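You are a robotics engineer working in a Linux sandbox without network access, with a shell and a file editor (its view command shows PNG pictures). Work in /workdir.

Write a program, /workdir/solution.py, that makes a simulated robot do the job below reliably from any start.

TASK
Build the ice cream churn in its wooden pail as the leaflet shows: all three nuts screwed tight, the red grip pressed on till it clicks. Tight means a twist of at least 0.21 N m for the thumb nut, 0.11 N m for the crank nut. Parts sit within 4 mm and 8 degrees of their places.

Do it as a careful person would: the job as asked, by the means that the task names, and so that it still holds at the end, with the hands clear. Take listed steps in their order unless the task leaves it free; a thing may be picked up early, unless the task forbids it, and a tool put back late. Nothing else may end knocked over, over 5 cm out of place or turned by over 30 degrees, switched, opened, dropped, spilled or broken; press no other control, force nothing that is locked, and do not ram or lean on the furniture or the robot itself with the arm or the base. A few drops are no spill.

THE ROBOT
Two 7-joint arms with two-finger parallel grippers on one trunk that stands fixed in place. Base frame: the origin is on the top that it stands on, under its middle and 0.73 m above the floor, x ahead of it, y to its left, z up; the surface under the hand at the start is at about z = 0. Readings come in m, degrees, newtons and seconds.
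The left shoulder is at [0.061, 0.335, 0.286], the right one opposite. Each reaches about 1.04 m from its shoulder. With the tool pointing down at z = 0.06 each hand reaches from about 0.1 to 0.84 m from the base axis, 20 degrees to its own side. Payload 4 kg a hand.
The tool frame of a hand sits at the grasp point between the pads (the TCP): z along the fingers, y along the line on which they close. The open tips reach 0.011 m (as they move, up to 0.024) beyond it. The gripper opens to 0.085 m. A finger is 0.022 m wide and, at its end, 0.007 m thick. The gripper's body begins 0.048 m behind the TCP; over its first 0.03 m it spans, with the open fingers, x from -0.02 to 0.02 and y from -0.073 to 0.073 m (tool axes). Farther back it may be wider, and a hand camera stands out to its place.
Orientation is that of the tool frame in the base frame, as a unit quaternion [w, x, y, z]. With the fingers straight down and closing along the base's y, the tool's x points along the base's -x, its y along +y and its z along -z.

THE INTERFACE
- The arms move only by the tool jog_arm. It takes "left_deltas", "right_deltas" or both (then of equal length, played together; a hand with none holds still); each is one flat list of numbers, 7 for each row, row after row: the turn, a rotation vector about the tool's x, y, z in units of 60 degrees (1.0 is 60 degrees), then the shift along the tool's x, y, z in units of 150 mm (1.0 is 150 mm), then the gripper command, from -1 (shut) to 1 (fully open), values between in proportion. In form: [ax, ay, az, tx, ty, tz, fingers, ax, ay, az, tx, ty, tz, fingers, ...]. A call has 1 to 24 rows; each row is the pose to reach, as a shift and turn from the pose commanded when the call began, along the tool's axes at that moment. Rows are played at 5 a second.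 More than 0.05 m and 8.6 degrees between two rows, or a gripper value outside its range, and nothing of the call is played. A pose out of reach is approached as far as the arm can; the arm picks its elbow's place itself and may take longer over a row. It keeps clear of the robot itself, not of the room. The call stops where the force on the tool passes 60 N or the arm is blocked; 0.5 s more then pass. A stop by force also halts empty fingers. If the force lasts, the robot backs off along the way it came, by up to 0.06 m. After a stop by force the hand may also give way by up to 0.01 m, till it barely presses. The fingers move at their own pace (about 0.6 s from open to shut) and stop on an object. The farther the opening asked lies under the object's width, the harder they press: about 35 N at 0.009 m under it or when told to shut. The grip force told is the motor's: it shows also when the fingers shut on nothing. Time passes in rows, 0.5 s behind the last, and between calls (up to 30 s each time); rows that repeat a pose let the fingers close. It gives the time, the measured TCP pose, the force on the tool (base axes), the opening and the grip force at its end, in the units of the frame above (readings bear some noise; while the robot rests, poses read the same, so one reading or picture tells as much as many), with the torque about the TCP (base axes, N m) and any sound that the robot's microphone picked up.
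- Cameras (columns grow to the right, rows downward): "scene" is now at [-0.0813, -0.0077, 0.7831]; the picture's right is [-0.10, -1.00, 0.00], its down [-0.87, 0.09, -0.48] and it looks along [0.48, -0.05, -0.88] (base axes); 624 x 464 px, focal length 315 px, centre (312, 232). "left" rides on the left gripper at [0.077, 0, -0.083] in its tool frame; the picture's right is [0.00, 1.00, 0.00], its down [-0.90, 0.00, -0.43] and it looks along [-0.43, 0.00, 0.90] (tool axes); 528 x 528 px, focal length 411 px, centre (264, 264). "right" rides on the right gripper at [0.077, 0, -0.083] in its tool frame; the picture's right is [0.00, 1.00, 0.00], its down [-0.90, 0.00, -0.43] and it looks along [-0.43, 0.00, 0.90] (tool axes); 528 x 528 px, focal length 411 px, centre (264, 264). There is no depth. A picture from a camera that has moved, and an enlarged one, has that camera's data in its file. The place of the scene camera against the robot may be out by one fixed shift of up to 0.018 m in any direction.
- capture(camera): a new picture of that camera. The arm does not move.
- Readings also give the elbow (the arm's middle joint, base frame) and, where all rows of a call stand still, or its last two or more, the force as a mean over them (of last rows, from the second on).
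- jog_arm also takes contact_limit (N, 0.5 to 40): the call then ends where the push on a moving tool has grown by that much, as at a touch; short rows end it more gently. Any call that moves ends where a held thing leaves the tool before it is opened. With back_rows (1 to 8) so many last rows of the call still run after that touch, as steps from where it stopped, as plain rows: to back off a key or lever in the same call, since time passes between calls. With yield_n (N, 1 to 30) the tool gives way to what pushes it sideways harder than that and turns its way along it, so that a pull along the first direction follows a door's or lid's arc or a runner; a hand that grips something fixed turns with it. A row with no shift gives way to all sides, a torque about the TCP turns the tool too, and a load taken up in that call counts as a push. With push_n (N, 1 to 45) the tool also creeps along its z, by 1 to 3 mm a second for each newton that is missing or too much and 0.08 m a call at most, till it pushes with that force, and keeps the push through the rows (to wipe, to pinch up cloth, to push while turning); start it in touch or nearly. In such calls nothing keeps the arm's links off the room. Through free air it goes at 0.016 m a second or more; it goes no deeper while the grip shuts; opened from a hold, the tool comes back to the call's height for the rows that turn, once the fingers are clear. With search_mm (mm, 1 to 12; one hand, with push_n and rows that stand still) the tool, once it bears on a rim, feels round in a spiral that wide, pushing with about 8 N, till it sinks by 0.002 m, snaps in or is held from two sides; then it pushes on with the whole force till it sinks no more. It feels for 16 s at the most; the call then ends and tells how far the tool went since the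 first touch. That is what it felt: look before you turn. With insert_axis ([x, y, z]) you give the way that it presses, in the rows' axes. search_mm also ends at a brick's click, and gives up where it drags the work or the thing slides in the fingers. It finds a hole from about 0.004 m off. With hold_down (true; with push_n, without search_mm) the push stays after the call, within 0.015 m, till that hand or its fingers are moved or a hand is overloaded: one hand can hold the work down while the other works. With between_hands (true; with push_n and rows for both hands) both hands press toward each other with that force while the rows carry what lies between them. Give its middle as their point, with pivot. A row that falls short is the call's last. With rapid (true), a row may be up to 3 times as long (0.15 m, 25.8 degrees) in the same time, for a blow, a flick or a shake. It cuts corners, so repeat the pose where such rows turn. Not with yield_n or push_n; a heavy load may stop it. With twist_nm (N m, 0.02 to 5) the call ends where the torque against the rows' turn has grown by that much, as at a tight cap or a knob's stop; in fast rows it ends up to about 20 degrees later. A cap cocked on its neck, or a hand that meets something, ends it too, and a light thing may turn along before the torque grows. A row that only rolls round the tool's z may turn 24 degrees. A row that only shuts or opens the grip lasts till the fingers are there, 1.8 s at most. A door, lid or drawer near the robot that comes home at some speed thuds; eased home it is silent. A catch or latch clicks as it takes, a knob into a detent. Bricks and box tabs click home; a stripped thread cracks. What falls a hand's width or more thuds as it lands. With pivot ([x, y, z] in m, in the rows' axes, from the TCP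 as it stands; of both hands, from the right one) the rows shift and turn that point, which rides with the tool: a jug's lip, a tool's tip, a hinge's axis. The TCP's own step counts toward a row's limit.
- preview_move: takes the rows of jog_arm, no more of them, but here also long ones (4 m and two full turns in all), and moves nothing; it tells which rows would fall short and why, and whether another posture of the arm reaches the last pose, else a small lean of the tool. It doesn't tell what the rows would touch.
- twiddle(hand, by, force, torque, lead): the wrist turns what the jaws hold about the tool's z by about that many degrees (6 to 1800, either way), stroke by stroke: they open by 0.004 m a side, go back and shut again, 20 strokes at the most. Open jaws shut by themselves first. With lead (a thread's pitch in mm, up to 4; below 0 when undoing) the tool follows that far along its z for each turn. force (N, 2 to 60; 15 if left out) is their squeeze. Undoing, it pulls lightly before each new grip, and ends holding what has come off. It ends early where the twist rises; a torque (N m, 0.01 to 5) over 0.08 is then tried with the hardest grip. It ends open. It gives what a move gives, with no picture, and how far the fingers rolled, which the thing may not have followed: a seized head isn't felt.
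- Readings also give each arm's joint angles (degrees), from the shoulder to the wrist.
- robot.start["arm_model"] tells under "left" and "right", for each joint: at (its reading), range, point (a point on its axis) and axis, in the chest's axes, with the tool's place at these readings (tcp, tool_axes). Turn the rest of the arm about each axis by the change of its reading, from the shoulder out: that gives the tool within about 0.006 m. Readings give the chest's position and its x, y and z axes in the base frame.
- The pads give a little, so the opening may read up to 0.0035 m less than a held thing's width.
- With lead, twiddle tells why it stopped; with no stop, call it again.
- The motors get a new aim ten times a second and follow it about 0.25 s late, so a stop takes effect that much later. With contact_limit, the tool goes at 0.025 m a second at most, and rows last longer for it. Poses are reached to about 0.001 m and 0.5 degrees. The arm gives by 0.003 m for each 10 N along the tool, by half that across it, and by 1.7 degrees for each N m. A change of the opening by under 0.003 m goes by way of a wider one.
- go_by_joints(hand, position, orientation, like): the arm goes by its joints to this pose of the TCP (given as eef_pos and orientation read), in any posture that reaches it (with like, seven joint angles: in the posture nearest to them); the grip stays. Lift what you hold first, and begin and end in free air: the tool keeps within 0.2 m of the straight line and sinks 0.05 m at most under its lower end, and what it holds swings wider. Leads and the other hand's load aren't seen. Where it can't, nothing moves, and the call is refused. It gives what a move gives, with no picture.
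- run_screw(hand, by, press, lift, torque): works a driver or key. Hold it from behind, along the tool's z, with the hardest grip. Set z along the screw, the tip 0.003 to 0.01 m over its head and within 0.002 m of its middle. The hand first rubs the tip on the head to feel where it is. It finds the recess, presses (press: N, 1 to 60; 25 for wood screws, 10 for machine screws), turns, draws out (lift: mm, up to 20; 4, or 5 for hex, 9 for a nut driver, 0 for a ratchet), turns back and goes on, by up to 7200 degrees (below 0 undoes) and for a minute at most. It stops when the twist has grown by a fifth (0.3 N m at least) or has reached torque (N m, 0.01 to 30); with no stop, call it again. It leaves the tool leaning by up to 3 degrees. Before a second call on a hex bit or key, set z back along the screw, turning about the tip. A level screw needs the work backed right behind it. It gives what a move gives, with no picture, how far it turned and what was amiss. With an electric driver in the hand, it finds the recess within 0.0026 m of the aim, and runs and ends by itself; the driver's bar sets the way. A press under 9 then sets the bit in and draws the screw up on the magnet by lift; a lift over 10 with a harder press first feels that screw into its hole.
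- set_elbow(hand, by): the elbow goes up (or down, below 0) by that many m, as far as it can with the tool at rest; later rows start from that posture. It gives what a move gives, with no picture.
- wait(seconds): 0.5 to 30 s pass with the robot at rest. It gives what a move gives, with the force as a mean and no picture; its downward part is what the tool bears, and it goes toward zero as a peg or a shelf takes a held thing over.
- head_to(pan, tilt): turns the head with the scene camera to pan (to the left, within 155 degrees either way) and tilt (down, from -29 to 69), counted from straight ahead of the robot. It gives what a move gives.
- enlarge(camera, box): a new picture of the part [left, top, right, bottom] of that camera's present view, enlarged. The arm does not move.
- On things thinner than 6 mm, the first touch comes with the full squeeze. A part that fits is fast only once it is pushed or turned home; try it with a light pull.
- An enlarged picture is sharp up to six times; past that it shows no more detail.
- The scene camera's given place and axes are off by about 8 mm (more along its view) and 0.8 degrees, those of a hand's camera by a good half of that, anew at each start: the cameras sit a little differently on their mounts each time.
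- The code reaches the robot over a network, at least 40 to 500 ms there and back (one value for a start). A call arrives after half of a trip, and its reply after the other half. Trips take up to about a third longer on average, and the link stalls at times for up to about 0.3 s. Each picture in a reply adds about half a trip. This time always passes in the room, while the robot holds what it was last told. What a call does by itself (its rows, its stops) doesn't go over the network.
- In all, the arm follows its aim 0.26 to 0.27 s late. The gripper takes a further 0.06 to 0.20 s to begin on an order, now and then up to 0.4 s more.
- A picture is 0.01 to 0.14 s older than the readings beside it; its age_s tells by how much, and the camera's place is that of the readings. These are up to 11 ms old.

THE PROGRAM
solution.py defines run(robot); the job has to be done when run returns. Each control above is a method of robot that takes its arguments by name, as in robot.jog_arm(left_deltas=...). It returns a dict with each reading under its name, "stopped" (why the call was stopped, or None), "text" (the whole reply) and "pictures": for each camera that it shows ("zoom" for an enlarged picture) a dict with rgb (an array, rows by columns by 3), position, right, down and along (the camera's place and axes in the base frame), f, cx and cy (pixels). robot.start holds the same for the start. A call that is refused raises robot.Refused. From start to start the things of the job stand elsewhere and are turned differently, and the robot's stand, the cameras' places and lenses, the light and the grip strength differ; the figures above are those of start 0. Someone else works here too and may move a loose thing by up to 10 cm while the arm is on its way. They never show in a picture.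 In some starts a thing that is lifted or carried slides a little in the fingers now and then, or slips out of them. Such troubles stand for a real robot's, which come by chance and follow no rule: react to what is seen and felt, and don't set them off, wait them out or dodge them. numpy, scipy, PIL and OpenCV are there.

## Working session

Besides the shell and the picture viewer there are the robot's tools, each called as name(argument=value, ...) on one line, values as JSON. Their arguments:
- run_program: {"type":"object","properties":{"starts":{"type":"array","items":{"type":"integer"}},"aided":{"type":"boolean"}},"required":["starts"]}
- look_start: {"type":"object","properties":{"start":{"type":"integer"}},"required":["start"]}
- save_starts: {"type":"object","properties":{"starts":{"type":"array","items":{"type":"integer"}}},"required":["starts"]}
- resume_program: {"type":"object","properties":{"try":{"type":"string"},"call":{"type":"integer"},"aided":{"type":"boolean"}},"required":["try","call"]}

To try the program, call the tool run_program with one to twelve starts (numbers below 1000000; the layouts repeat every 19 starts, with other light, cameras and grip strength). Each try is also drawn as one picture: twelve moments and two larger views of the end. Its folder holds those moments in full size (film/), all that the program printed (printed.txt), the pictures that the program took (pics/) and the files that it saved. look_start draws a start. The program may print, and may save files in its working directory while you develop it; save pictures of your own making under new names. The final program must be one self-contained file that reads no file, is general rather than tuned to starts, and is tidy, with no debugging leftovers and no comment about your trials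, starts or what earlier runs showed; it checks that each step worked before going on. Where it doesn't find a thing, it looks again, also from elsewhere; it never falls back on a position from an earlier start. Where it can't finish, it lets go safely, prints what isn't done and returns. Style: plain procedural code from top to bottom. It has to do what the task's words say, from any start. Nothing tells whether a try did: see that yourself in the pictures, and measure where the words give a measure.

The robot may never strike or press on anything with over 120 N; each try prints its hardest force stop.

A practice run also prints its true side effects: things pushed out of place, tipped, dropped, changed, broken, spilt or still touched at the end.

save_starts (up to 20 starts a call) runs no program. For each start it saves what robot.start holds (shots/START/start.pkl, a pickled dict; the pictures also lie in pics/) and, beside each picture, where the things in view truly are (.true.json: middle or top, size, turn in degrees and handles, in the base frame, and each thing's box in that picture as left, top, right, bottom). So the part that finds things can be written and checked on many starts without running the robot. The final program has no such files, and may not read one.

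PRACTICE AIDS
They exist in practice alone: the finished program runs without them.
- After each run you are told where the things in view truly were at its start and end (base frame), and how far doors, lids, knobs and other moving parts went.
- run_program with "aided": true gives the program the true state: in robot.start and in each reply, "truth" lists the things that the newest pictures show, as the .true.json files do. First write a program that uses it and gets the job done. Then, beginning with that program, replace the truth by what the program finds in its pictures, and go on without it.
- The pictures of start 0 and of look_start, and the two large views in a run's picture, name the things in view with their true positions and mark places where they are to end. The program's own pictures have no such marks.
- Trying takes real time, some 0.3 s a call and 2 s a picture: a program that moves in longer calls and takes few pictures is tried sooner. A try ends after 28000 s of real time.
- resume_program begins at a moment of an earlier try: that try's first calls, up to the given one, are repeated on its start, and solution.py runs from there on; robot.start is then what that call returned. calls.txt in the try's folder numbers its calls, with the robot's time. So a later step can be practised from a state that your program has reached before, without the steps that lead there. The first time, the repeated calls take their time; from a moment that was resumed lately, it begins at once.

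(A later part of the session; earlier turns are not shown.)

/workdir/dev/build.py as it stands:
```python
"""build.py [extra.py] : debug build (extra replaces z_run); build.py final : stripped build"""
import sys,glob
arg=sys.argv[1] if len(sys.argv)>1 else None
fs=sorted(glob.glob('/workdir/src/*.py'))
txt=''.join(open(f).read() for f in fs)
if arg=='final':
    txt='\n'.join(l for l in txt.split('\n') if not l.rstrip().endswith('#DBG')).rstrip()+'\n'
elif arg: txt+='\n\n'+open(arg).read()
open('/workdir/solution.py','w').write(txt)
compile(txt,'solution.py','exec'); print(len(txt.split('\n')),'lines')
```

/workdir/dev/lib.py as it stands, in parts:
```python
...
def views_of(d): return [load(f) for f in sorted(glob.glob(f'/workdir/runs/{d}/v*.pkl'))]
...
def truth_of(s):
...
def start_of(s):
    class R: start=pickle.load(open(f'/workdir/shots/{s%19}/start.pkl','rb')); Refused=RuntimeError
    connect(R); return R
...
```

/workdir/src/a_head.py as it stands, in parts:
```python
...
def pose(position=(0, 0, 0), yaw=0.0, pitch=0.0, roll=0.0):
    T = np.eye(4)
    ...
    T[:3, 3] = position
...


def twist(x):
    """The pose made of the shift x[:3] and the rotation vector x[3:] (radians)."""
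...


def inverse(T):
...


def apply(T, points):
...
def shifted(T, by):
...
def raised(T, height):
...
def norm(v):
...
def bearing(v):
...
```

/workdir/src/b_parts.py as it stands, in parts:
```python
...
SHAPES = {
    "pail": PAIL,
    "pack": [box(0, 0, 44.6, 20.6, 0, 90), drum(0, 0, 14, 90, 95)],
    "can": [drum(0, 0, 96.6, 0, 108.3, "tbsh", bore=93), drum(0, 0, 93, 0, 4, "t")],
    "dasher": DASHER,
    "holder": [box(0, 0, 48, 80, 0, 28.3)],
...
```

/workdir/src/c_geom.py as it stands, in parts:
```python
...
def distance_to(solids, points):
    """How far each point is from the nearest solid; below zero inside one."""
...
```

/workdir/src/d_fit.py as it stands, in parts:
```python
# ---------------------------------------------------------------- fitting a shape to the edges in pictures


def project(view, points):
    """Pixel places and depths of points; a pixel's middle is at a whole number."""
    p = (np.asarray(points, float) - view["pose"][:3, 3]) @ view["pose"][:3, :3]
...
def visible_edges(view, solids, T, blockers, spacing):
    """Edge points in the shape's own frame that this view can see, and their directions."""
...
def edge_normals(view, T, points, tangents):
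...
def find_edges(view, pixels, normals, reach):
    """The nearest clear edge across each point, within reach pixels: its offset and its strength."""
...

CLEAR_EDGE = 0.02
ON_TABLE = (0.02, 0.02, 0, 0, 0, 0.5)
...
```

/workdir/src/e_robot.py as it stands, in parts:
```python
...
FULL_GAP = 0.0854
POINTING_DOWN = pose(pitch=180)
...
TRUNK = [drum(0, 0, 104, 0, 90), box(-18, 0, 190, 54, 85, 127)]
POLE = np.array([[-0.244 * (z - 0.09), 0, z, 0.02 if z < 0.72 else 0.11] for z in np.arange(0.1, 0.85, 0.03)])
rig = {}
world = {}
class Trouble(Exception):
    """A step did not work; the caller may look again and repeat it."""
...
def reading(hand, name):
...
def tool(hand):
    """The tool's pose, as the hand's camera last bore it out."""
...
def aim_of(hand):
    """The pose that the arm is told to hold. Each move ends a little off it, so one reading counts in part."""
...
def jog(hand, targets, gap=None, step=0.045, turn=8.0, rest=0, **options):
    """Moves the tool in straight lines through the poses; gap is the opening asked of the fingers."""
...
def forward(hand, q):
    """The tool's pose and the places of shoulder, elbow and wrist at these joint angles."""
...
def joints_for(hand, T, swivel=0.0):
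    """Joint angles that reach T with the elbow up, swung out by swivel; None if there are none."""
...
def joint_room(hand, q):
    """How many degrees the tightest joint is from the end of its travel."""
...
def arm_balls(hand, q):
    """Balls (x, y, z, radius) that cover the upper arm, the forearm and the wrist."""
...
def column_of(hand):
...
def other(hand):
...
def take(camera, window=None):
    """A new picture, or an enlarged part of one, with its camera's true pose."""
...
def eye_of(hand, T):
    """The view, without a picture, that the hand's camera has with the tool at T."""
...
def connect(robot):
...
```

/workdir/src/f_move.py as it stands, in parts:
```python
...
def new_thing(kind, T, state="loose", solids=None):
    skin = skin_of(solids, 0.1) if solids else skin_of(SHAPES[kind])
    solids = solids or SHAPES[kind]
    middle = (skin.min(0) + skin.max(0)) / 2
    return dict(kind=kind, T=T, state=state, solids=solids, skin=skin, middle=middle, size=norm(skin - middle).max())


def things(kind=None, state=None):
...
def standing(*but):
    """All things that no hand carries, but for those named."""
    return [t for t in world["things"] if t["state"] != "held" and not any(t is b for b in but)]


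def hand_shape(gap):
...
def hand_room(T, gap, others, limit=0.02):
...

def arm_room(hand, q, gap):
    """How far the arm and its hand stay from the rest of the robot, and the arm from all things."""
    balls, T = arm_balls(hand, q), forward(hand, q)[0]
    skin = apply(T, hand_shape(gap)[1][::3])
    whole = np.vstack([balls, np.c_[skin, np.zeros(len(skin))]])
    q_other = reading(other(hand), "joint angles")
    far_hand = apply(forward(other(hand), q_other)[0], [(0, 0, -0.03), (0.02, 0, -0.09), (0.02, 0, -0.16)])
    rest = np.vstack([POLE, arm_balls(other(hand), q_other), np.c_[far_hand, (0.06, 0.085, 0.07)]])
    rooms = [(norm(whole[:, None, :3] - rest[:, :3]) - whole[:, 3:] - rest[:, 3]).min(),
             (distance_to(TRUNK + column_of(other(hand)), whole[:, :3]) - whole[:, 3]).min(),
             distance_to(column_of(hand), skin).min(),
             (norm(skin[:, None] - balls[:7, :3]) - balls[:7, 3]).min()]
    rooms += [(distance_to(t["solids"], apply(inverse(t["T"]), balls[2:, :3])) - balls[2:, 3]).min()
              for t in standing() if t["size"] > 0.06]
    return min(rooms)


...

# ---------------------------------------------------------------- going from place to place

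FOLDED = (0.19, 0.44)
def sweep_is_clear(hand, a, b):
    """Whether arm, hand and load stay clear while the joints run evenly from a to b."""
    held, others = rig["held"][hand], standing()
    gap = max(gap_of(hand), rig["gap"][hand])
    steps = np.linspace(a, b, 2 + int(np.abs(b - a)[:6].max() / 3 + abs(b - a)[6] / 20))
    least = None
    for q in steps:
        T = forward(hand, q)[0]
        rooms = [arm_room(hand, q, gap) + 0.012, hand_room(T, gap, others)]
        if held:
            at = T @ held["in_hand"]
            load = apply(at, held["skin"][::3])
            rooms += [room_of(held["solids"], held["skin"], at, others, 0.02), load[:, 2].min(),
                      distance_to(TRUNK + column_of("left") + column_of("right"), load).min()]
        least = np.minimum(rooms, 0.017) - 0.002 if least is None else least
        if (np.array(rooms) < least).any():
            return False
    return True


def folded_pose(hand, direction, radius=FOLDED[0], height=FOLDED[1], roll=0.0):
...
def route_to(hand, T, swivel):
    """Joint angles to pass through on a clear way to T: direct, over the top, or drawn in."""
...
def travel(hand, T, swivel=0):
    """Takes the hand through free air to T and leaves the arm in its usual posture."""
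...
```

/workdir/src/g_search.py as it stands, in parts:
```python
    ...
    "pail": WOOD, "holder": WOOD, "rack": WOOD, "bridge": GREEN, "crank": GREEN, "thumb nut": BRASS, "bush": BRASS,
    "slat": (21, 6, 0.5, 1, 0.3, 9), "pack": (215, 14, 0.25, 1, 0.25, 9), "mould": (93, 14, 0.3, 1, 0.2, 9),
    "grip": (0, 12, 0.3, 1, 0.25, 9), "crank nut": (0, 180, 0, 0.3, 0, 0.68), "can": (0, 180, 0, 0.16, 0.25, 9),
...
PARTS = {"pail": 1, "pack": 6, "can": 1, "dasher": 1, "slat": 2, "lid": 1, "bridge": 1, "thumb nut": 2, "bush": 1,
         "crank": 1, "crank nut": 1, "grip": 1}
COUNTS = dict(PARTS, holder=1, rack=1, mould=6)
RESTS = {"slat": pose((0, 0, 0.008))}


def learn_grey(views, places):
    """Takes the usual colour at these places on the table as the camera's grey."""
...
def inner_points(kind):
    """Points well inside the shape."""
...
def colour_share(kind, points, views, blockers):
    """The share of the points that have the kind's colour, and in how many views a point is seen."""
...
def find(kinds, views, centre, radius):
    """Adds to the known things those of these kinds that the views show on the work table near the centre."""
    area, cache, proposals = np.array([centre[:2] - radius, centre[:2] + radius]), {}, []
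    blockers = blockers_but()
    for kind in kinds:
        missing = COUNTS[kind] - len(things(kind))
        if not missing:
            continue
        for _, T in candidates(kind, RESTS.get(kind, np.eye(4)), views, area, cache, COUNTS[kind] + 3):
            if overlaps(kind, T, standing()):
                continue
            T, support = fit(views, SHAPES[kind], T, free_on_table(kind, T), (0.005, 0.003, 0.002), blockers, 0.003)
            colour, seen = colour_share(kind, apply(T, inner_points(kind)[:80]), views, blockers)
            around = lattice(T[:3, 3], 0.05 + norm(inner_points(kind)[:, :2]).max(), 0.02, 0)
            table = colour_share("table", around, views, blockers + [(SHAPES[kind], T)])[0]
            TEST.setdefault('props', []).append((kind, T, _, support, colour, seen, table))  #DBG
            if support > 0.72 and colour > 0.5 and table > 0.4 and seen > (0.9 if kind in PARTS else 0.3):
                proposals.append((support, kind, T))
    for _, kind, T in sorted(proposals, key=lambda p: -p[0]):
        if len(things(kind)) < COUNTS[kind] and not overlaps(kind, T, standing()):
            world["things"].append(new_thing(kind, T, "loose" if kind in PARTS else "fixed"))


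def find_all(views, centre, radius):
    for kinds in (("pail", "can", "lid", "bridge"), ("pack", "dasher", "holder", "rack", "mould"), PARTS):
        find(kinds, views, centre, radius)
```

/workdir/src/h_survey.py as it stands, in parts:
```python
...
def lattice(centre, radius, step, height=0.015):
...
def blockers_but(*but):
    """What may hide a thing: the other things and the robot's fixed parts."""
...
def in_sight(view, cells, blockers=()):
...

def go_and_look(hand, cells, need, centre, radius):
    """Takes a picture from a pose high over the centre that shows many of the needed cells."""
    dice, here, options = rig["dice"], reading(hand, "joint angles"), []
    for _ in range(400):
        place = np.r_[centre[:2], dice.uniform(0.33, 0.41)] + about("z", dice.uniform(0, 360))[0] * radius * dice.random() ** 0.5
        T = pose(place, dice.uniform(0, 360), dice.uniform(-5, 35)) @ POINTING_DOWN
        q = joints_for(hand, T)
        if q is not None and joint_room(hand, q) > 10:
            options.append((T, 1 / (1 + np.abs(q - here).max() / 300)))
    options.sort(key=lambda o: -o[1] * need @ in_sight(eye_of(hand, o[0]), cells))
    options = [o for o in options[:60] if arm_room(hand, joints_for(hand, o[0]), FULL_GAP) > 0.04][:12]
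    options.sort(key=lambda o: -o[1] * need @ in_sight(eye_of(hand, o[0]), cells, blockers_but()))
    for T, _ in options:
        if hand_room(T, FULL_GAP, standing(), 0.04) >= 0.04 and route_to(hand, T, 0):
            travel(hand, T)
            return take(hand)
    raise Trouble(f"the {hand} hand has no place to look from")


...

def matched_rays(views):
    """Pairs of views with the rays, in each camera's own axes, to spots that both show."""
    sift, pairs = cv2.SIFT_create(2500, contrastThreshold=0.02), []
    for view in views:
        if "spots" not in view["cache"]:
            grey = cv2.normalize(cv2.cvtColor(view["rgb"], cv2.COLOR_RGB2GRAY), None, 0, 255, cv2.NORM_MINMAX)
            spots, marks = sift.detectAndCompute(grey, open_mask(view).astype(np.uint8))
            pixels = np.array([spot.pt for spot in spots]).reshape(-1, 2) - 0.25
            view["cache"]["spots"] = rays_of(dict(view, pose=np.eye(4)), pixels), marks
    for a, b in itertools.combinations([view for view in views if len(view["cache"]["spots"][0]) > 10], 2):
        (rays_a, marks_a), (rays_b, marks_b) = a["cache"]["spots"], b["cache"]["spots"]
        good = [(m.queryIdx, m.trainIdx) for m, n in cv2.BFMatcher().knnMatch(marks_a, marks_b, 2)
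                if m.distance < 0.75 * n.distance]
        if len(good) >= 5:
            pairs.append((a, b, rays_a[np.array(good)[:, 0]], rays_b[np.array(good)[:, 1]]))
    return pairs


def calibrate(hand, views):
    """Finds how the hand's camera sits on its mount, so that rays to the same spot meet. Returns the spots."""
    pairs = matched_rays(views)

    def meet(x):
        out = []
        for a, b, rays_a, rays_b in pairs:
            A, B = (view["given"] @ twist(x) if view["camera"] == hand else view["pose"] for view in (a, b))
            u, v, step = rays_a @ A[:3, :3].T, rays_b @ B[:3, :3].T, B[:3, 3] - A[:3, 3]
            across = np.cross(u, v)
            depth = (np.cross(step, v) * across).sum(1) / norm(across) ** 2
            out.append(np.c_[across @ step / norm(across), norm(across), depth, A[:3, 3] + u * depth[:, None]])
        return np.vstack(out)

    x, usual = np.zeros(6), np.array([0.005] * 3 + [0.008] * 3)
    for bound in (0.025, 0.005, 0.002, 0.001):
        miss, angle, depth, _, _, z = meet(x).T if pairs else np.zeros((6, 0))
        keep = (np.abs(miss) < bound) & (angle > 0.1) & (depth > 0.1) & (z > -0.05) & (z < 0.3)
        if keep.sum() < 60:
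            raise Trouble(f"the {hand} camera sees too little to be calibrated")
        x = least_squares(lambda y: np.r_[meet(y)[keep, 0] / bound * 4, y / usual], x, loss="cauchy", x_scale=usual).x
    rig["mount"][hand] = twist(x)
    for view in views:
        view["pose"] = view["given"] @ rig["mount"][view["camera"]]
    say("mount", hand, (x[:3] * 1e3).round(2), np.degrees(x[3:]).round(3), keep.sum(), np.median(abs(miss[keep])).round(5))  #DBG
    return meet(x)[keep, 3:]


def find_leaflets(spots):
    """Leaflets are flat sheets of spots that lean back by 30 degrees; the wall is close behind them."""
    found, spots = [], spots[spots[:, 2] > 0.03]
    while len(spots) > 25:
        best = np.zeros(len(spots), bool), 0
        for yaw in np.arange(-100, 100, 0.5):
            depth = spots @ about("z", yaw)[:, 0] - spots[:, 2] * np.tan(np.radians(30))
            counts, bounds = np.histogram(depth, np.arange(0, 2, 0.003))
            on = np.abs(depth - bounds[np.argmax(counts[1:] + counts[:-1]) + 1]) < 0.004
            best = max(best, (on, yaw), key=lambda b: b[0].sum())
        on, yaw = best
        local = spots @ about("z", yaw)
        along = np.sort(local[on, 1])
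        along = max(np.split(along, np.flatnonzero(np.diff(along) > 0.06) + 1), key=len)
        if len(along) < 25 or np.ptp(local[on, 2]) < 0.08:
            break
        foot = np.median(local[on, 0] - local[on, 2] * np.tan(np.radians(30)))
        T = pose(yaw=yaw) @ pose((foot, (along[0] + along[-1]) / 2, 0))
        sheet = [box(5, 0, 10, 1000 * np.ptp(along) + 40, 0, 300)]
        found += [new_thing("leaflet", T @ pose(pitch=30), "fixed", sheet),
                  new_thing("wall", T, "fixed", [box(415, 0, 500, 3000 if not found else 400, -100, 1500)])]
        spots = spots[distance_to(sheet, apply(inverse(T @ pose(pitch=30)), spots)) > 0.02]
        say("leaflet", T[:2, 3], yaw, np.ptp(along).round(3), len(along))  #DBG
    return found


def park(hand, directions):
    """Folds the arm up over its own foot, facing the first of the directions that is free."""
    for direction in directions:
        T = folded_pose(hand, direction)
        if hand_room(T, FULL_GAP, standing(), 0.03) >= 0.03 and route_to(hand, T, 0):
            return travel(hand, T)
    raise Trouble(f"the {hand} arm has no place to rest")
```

```bash
cd /workdir && python3 - <<'E'
p='src/d_fit.py'; s=open(p).read()
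a=s.index('CLEAR_EDGE = 0.02')
s=s[:a]+'''def edge_misses(view, T, points, tangents, reach):
    """For each edge point: how far off the picture's edge is, the spread allowed, its weight, and the way across."""
    pixels, normals, size = edge_normals(view, T, points, tangents)
    span = max(reach / np.median(size), 1.5)
    offset, strength = find_edges(view, pixels, normals, span)
    across = np.c_[normals, -(normals * (pixels - view["centre"])).sum(1) / view["f"]] @ view["pose"][:3, :3].T
    return np.c_[offset * size, 0.4 * span * size, np.minimum(strength / CLEAR_EDGE, 1) ** 2], across


def slopes_in(frame, places, across):
    """How the places move across their edges for a shift along and a turn about each axis of the frame."""
    local = across @ frame[:3, :3]
    return np.c_[local, np.cross(apply(inverse(frame), places), local)]


def robust_step(slopes, misses, spread, moved):
    """The change that best removes the misses, paying no heed to stray edges; and the share that it suits."""
    miss, scale, weight = misses.T
    change = np.zeros(len(spread))
    for k in range(8):
        w = weight / scale ** 2 / (1 + ((miss - slopes @ change) / scale / (3 if k < 2 else 1)) ** 2) ** 2 / 4
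        change = np.linalg.solve(slopes.T @ (slopes * w[:, None]) + np.diag(spread ** -2.0),
                                 slopes.T @ (w * miss) - moved / spread ** 2)
    return change, float(np.mean(np.sqrt(weight) * (np.abs(miss - slopes @ change) < 2 * scale)))


def fit(views, solids, T, free, reaches, blockers=(), spacing=0.002):
    """Moves the shape till its edges lie on those in the pictures.

    free gives the expected error of T along and about the shape's own axes (0 where it is known).
    Returns the pose and the share of the visible edge points that an edge in the picture bears out.
    """
    axes = np.flatnonzero(free)
    first, moved, support = T, np.zeros(6), 0.0
    for reach in reaches:
        seen = [(view, *visible_edges(view, solids, T, blockers, spacing)) for view in views]
        seen = [entry for entry in seen if len(entry[1]) >= 6]
        if not seen:
            return T, 0.0
        for _ in range(2):
            found = [edge_misses(view, T, points, tangents, reach) for view, points, tangents in seen]
            misses, across = (np.vstack(column) for column in zip(*found))
            slopes = slopes_in(T, apply(T, np.vstack([points for _, points, _ in seen])), across)
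            change, support = robust_step(slopes[:, axes], misses, np.array(free, float)[axes], moved[axes])
            moved[axes] += change
            T = first @ twist(moved)
    return T, support


'''
s=s.replace('''# ---------------------------------------------------------------- fitting a shape to the edges in pictures

''','''# ---------------------------------------------------------------- fitting a shape to the edges in pictures

CLEAR_EDGE = 0.02

''')
open(p,'w').write(s)

p='src/f_move.py'; s=open(p).read()
s=s.replace('''    return dict(kind=kind, T=T, state=state, solids=solids, skin=skin, middle=middle, size=norm(skin - middle).max())
''','''    return dict(kind=kind, T=T, state=state, on=None, solids=solids, skin=skin, middle=middle,
                size=norm(skin - middle).max())


def set_pose(thing, T):
    """Gives the thing a new pose, and takes along all that sits on it."""
    for rider in world["things"]:
        if rider["on"] is thing:
            set_pose(rider, T @ inverse(thing["T"]) @ rider["T"])
    thing["T"] = T
''')
s=s.replace('''    """All things that no hand carries, but for those named."""
    return [t for t in world["things"] if t["state"] != "held" and not any(t is b for b in but)]''','''    """All things that stand in a known place, but for those named."""
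    return [t for t in world["things"] if t["state"] not in ("held", "lost") and not any(t is b for b in but)]''')
a=s.index('def arm_room'); b=s.index('# ---------------------------------------------------------------- going')
s=s[:a]+'''def balls_of(hand, q):
    """Balls (x, y, z, radius) that cover the arm with its hand."""
    grip = apply(forward(hand, q)[0], [(0, 0, -0.02), (0.02, 0, -0.09), (0.02, 0, -0.16)])
    return np.vstack([arm_balls(hand, q), np.c_[grip, (0.06, 0.085, 0.075)]])


def between(a, b):
    return (norm(a[:, None, :3] - b[:, :3]) - a[:, 3:] - b[:, 3]).min()


def arm_room(hand, q, gap):
    """How far the arm and its hand stay from the robot's fixed parts and each other, and the arm from all things."""
    balls, T = arm_balls(hand, q), forward(hand, q)[0]
    skin = apply(T, hand_shape(gap)[1][::3])
    skin = np.c_[skin, np.zeros(len(skin))]
    whole = np.vstack([balls, skin])
    rooms = [between(whole, POLE), between(skin, balls[:7]), distance_to(column_of(hand), skin).min(),
             (distance_to(TRUNK + column_of(other(hand)), whole) - whole[:, 3]).min(), balls[2:, 2].min() - 0.06]
    rooms += [(distance_to(t["solids"], apply(inverse(t["T"]), balls[2:, :3])) - balls[2:, 3]).min()
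              for t in standing() if t["size"] > 0.06]
    return min(rooms)


def posture_for(hand, poses, gap):
    """The easiest swivel of the elbow with which the arm takes all these poses, and its cost; or None."""
    for swivel in (0, -25, 25, -50, 50):
        qs = [joints_for(hand, T, swivel) for T in poses]
        if any(q is None for q in qs):
            return None
        slack = min(joint_room(hand, q) for q in qs)
        if slack > 4 and np.ptp(qs, axis=0)[:6].max() < 90 and np.ptp(qs, axis=0)[6] < 200:
            room = min(arm_room(hand, q, gap) for q in qs)
            if room > 0.012:
                return swivel, abs(swivel) / 20 + max(0, 20 - slack) / 6 + max(0, 0.05 - room) * 60
    return None


'''+s[b:]
s=s.replace('''        rooms = [arm_room(hand, q, gap) + 0.012, hand_room(T, gap, others)]
''','''        rooms = [arm_room(hand, q, gap) + 0.008, hand_room(T, gap, others), between(balls_of(hand, q), far_arm) + 0.008]
''').replace('''    least = None
''','''    least, far_arm = None, balls_of(other(hand), reading(other(hand), "joint angles"))
''')
open(p,'w').write(s)

p='src/h_survey.py'; s=open(p).read()
a=s.index('def go_and_look'); b=s.index('def matched_rays')
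s=s[:a]+'''def go_and_look(hand, cells, need, centre, radius, height=0.33, roll=None):
    """Takes a picture that shows many of the needed cells, from a pose over the centre with the wrist at this roll."""
    dice, here, options = rig["dice"], reading(hand, "joint angles"), []
    for _ in range(400 if roll is None else 1500):
        place = pose((*centre[:2], height + 0.07 * dice.random()), 360 * dice.random()) @ pose((radius * dice.random() ** 0.5, 0, 0))
        T = pose(place[:3, 3], 360 * dice.random(), dice.uniform(-10, 35)) @ POINTING_DOWN
        q = joints_for(hand, T)
        if q is not None and joint_room(hand, q) > 12 and (roll is None or abs(q[6] - roll) < 20):
            options.append((T, q, 1 / (1 + np.abs(q - here).max() / 400)))
    options.sort(key=lambda o: -o[2] * need @ in_sight(eye_of(hand, o[0]), cells))
    far_arm = balls_of(other(hand), reading(other(hand), "joint angles"))
    options = [(T, q, ease) for T, q, ease in options[:80]
               if min(arm_room(hand, q, FULL_GAP), between(balls_of(hand, q), far_arm)) > 0.04][:12]
    options.sort(key=lambda o: -o[2] * need @ in_sight(eye_of(hand, o[0]), cells, blockers_but()))
    for T, _, _ in options:
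        if hand_room(T, FULL_GAP, standing(), 0.04) >= 0.04 and route_to(hand, T, 0):
            travel(hand, T)
            return take(hand)
    raise Trouble(f"the {hand} hand has no place to look from")


def cover(hand, centre, radius, reach, count, views=(), rolls=None):
    """New pictures of the table round the centre, most of all where the given views show little of it."""
    cells, new = lattice(centre, radius, radius / 12), []
    blockers = blockers_but()
    free = np.min([distance_to(solids, apply(inverse(T), cells)) for solids, T in blockers], axis=0) > 0.005
    cells = cells[free & (cells[:, 0] > -0.08)]
    times = sum((in_sight(view, cells, blockers) for view in views), np.zeros(len(cells)))
    for roll in rolls or [None] * count:
        new.append(go_and_look(hand, cells, 0.35 ** times, centre, reach, roll=roll))
        times += in_sight(new[-1], cells, blockers)
    return new


def round_of_rolls(hand, *rolls):
    """The rolls, beginning on the side where the wrist is now."""
    return rolls if reading(hand, "joint angles")[6] < 0 else rolls[::-1]


'''+s[b:]
s=s.replace('''def calibrate(hand, views):
    """Finds how''','''def set_mount(hand, mount, views):
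    rig["mount"][hand] = mount
    for view in views:
        view["pose"] = view["given"] @ rig["mount"][view["camera"]]


def calibrate_on_spots(hand, views):
    """Finds how''')
s=s.replace('''    rig["mount"][hand] = twist(x)
    for view in views:
        view["pose"] = view["given"] @ rig["mount"][view["camera"]]
''','''    set_mount(hand, twist(x), views)
''')
s=s.replace('''def find_leaflets(spots):''','''def calibrate_on_things(hand, views):
    """Settles the camera's mount together with the places of the things, on their edges in all the views."""
    marks = [t for t in standing() if t["kind"] in PARTS and t["kind"] not in ("pack", "slat")]
    spread = np.array([0.003] * 3 + [0.005] * 3 + [0.003, 0.003, 0.02] * len(marks))
    seen = [(k, view, *visible_edges(view, t["solids"], t["T"], blockers_but(t), 0.003))
            for k, t in enumerate(marks) for view in views]
    seen, moved = [entry for entry in seen if len(entry[2]) >= 10], np.zeros(len(spread))
    for reach in (0.004, 0.003, 0.002, 0.002, 0.001, 0.001, 0.001) if seen else ():
        slopes, misses = [], []
        for k, view, points, tangents in seen:
            T = marks[k]["T"]
            miss, across = edge_misses(view, T, points, tangents, reach)
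            rows = np.zeros((len(points), len(spread)))
            rows[:, :6] = -slopes_in(view["pose"], apply(T, points), across)
            rows[:, 6 + 3 * k:9 + 3 * k] = slopes_in(pose(T[:3, 3]), apply(T, points), across)[:, [0, 1, 5]]
            slopes.append(rows)
            misses.append(miss)
        change, support = robust_step(np.vstack(slopes), np.vstack(misses), spread, moved)
        moved += change
        set_mount(hand, rig["mount"][hand] @ twist(change[:6]), views)
        for thing, (dx, dy, turn) in zip(marks, change[6:].reshape(-1, 3)):
            place = thing["T"][:3, 3]
            thing["T"] = pose(place + (dx, dy, 0), np.degrees(turn)) @ shifted(thing["T"], -place)
    say("mount change", hand, (moved[:3] * 1e3).round(2), np.degrees(moved[3:6]).round(3), len(seen), round(support, 2))  #DBG


def find_leaflets(spots):''')
s=s.replace('''    found, spots = [], spots[spots[:, 2] > 0.03]
''','''    found, spots = [], spots[spots[:, 2] > 0.02]
    for thing in standing():
        spots = spots[distance_to(thing["solids"], apply(inverse(thing["T"]), spots)) > 0.012]
    spots = spots[np.unique(np.round(spots / 0.008), axis=0, return_index=True)[1]]
''')
s=s.replace("np.diff(along) > 0.06","np.diff(along) > 0.04").replace("if len(along) < 25 or np.ptp(local[on, 2]) < 0.08:","if len(along) < 25 or np.ptp(along) < 0.06 or np.ptp(local[on, 2]) < 0.08:")
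a=s.index('def park(')
s=s[:a]+'''def make_way(hand, postures):
    """Folds the other arm away, unless it is well clear of this one in all these postures."""
    idle, busy = other(hand), np.vstack([balls_of(hand, q) for q in postures])
    now = between(balls_of(idle, reading(idle, "joint angles")), busy)
    if now > 0.13:
        return
    options, side = [], 1 if idle == "left" else -1
    for direction, radius in itertools.product(range(-60, 141, 20), (FOLDED[0], 0.32)):
        T = folded_pose(idle, side * direction, radius)
        q = joints_for(idle, T)
        room = min(between(balls_of(idle, q), busy), 0.16) - (abs(direction) / 90 + 8 * (radius - FOLDED[0])) * 0.012
        if room > now and min(hand_room(T, FULL_GAP, standing(), 0.03), arm_room(idle, q, FULL_GAP)) >= 0.03:
            options.append((room, T))
    for _, T in sorted(options, key=lambda o: -o[0])[:6]:
        if route_to(idle, T, 0):
            return travel(idle, T)


def withdraw(hand):
    """Lifts the hand clear of the work and folds the arm up over its own foot."""
    rise(hand, 0.36 - tool(hand)[2, 3])
    travel(hand, folded_pose(hand, bearing(tool(hand)[:3, 3] - rig["arm"][hand]["shoulder"])))


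def rise(hand, height):
    """Moves the hand straight up by that much, or as far as the arm goes."""
    T = aim_of(hand)
    for h in np.arange(height, 0.005, -0.02):
        q = joints_for(hand, raised(T, h))
        if q is not None and joint_room(hand, q) > 2:
            return jog(hand, [raised(T, h)])


def look_closely(hand, points):
    """Three pictures of the points, with the wrist rolled far each way."""
    return [go_and_look(hand, points, np.ones(len(points)), points.mean(0), 0.22, 0.26, roll)
            for roll in round_of_rolls(hand, -110, 0, 110)]


def survey():
    """Calibrates the right hand's camera and finds the parts and what stands near them."""
    hand = "right"
    home = tool(hand)[:3, 3]
    rise(hand, 0.36 - home[2])
    withdraw("left")
    views = cover(hand, home, 0.5, 0.1, 5, rolls=round_of_rolls(hand, -130, -65, 0, 65, 130))
    learn_grey(views, lattice(home, 0.4, 0.03))
    for radius in (0.55, 0.7, 0.85):
        calibrate_on_spots(hand, views)
        find(["pail"], views, home, radius)
        if things("pail"):
            break
        views += cover(hand, home, radius, 0.15, 4, views)
    else:
        raise Trouble("the pail was not found")
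    pail = things("pail")[0]
    centre = pail["T"][:3, 3]
    views += look_closely(hand, apply(pail["T"], pail["skin"][::20]))
    views += cover(hand, centre, 0.52, 0.3, 6, views)
    learn_grey(views, lattice(centre, 0.4, 0.03))
    spots = calibrate_on_spots(hand, views)
    find_all(views, centre, 0.56)
    calibrate_on_things(hand, views)
    world["things"] += find_leaflets(spots)
    world["views"] = views
    rig["calibrated"] = {hand}
    for _ in range(4):
        if not missing_parts():
            return
        make_way(hand, [joints_for(hand, folded_pose(hand, 60, 0.55))])
        views += cover(hand, centre, 0.6, 0.42, 3, views)
        find_all(views, centre, 0.64)
    if missing_parts():
        raise Trouble("not found: " + ", ".join(missing_parts()))


def missing_parts():
    return [kind for kind in PARTS if len(things(kind)) < PARTS[kind]]


'''
open(p,'w').write(s)

p='src/g_search.py'; s=open(p).read()
s=s.replace('''"slat": (21, 6, 0.5, 1, 0.3, 9), ''','''"slat": (21, 7, 0.45, 1, 0.3, 9), ''').replace('''RESTS = {"slat": pose((0, 0, 0.008))}
''','')
s=s.replace("RESTS.get(kind, np.eye(4))","np.eye(4)")
s=s.replace('''            if support > 0.72 and colour > 0.5 and table > 0.4 and seen > (0.9 if kind in PARTS else 0.3):
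''','''            neighbour = kind in ("rack", "mould")
            if support > (0.65 if neighbour else 0.77) and seen > (0.3 if neighbour else 0.9) and min(colour, table) > 0.5:
''')
a=s.index('def find_all')
s=s[:a]+'''def find_all(views, centre, radius):
    small = ("crank", "thumb nut", "bush", "crank nut", "grip")
    for kinds in (("pail", "can", "lid", "bridge"), ("pack", "dasher", "holder", "rack", "mould"), small):
        find(kinds, views, centre, radius)
    for holder in things("holder") if not things("slat") else ():
        for side in (-1, 1):
            slat = dict(new_thing("slat", holder["T"] @ pose((0, 0.02 * side, 0.008))), on=holder)
            if colour_share("slat", apply(slat["T"], inner_points("slat")), views, blockers_but())[0] > 0.5:
                world["things"].append(slat)


'''
open(p,'w').write(s)
E
cat > src/y_debug.py <<'E'
import pickle, time  #DBG
TEST = {}  #DBG
np.set_printoptions(precision=4, suppress=True, linewidth=200)  #DBG
def say(*a):  #DBG
    with open('log.txt', 'a') as f: print(f"[{rig.get('n', 0)} {rig['now']['time']:.0f}s]", *a, file=f)  #DBG
def show(T): return f"{(T[:3,3]*1e3).round(1)} ypr {Rotation.from_matrix(T[:3,:3]).as_euler('ZYX',degrees=True).round(1)}"  #DBG
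def trace(name, arguments, reply):  #DBG
    rig['n'] = rig.get('n', 0) + 1  #DBG
    extra = [l for l in reply['text'].split('\n') if not l.startswith(('left_', 'right_', 'chest', 'head pan', 'time:', 'taken', 'left joints', 'right joints', 'stops so far', 'truth')) and 'cx and cy' not in l]  #DBG
    if extra or reply['stopped']: say('   <', name, {k: v for k, v in arguments.items() if 'deltas' not in k and k not in ('like', 'orientation', 'position')}, ' | '.join(extra)[:400])  #DBG
    if 'truth' in reply: TEST['truth'] = reply['truth']  #DBG
def keep_view(view):  #DBG
    view['n'] = rig['n']  #DBG
    with open(f"v{rig['n']:04d}.pkl", 'wb') as f: pickle.dump(dict(view, cache={}, rgb=cv2.imencode('.jpg', view['rgb'], [1, 97])[1] if TEST.get('jpg', 1) else view['rgb'], now={k: v for k, v in rig['now'].items() if k != 'pictures'}, truth=TEST.get('truth'), things=[(t['kind'], t['state'], t['T'], t['solids'] if t['kind'] not in SHAPES else None) for t in world['things']]), f)  #DBG
def keep_state(tag=''):  #DBG
    light = lambda v: dict(v, cache={}, rgb=cv2.imencode('.jpg', v['rgb'], [1, 97])[1])  #DBG
    with open(f"s{rig['n']:04d}.pkl", 'wb') as f: pickle.dump(({k: v for k, v in rig.items() if k not in ('robot', 'shapes', 'lens')}, dict(world, views=[light(v) for v in world['views']] if tag == 'survey' else [])), f)  #DBG
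    say('STATE', tag)  #DBG
E
cat > dev/x1.py <<'E'
def run(robot):
    connect(robot)
    try: survey()
    except Trouble as e: say('TROUBLE',e)
    for t in world['things']: say(t['kind'],show(t['T']))
    keep_state('survey')
E
sed -i 's/            say("leg".*#DBG/            if np.abs(reading(hand, "joint angles") - b).max() > 20: say("leg", hand, a.round(), b.round(), reading(hand, "joint angles").round())  #DBG/' src/f_move.py
cat > dev/t11.py <<'E'
exec(open('/workdir/dev/lib.py').read())
def survey_data(d):
    s=int(d.split('start')[1]); start_of(s); vs=views_of(d)[:14]
    learn_grey(vs,lattice((0.35,-0.25),0.45,0.04)); spots=calibrate_on_spots('right',vs)
    return s,vs,spots
if __name__=='__main__':
  for d in sys.argv[1:]:
    s,vs,spots=survey_data(d); tr=truth_of(s); TEST['props']=[]
    c=[T for k,T in tr if k=='pail'][0][:3,3]; t0=time.time()
    find_all(vs,c,0.55); print('time',time.time()-t0,'missing',missing_parts())
    t0=time.time(); calibrate_on_things('right',vs); print(time.time()-t0); calibrate_on_things('right',vs); find_leaflets(spots)
    e=np.array([min(((t['T']-U)[:2,3] for k,U in tr if k==t['kind']),key=norm) for t in things() if any(k==t['kind'] for k,U in tr)])*1e3; e=e[norm(e)<20]
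    print('err',e.mean(0),e.std(0))
E
python3 dev/t11.py 025_start23 025_start30 025_start36 025_start37; python3 dev/build.py dev/x1.py
```

```text
mount right [ 2.42 -1.38 -1.45] [-0.126 -0.201  0.03 ] 1284 0.00025
time 19.98256230354309 missing ['crank']
mount change right [ 0.91 -0.9   1.68] [-0.088 -0.115  0.005] 73 0.94
0.6356241703033447
mount change right [ 0.02 -0.    0.01] [-0.    -0.003 -0.   ] 73 0.94
leaflet [ 0.4973 -0.0502] -0.5 0.395 266
err [0.9548 0.4302] [0.3685 0.255 ]
mount right [ 1.82  0.85 -8.14] [0.294 0.187 0.09 ] 1273 0.00024
time 20.49653935432434 missing []
mount change right [ 0.33 -0.47  0.91] [-0.019 -0.075 -0.041] 73 0.9
0.7178239822387695
mount change right [-0.01  0.01 -0.  ] [0.002 0.001 0.001] 75 0.9
leaflet [ 0.7374 -0.2486] 45.5 0.404 370
err [-0.588   1.4776] [0.5242 0.3897]
mount right [-4.   -2.64  1.44] [-0.19  -0.312  0.658] 1057 0.00024
time 22.132959365844727 missing []
mount change right [-0.02  0.6  -0.64] [ 0.039 -0.019  0.018] 77 0.92
0.7023427486419678
mount change right [-0.    0.02 -0.01] [0.002 0.001 0.   ] 77 0.92
leaflet [ 0.5439 -0.1051] 0.0 0.392 215
err [ 0.1643 -0.5498] [0.4066 0.3599]
mount right [ 1.62 -0.32  1.23] [-0.378  0.192 -0.464] 1808 0.00022
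time 21.797641277313232 missing []
mount change right [ 0.1  -0.24 -0.09] [-0.018  0.008  0.044] 90 0.95
0.9274766445159912
mount change right [-0. -0. -0.] [-0. -0. -0.] 90 0.95
leaflet [ 0.5447 -0.4901] 0.5 0.391 282
err [0.9817 0.4862] [0.5612 0.3279]
1232 lines
```

```bash
cd /workdir; ls; wc -l src/*.py dev/*.py
```

```text
dev
pics
runs
shots
solution.py
src
start0
view
   78 src/a_head.py
   64 src/b_parts.py
   90 src/c_geom.py
  136 src/d_fit.py
  225 src/e_robot.py
  191 src/f_move.py
  178 src/g_search.py
  243 src/h_survey.py
   18 src/y_debug.py
   73 dev/base.py
   10 dev/build.py
   28 dev/kin.py
   18 dev/lay.py
   33 dev/lib.py
   54 dev/meas.py
   11 dev/mont.py
    7 dev/pk.py
   10 dev/sv.py
   22 dev/t1.py
   29 dev/t10.py
   13 dev/t11.py
   23 dev/t12.py
   11 dev/t13.py
   46 dev/t2.py
   13 dev/t3.py
   12 dev/t4.py
   21 dev/t5.py
   28 dev/t6.py
   15 dev/t7.py
   20 dev/t8.py
    9 dev/t9.py
    6 dev/x1.py
   12 dev/x2.py
   14 dev/x3.py
   79 dev/xl.py
 1840 total
```

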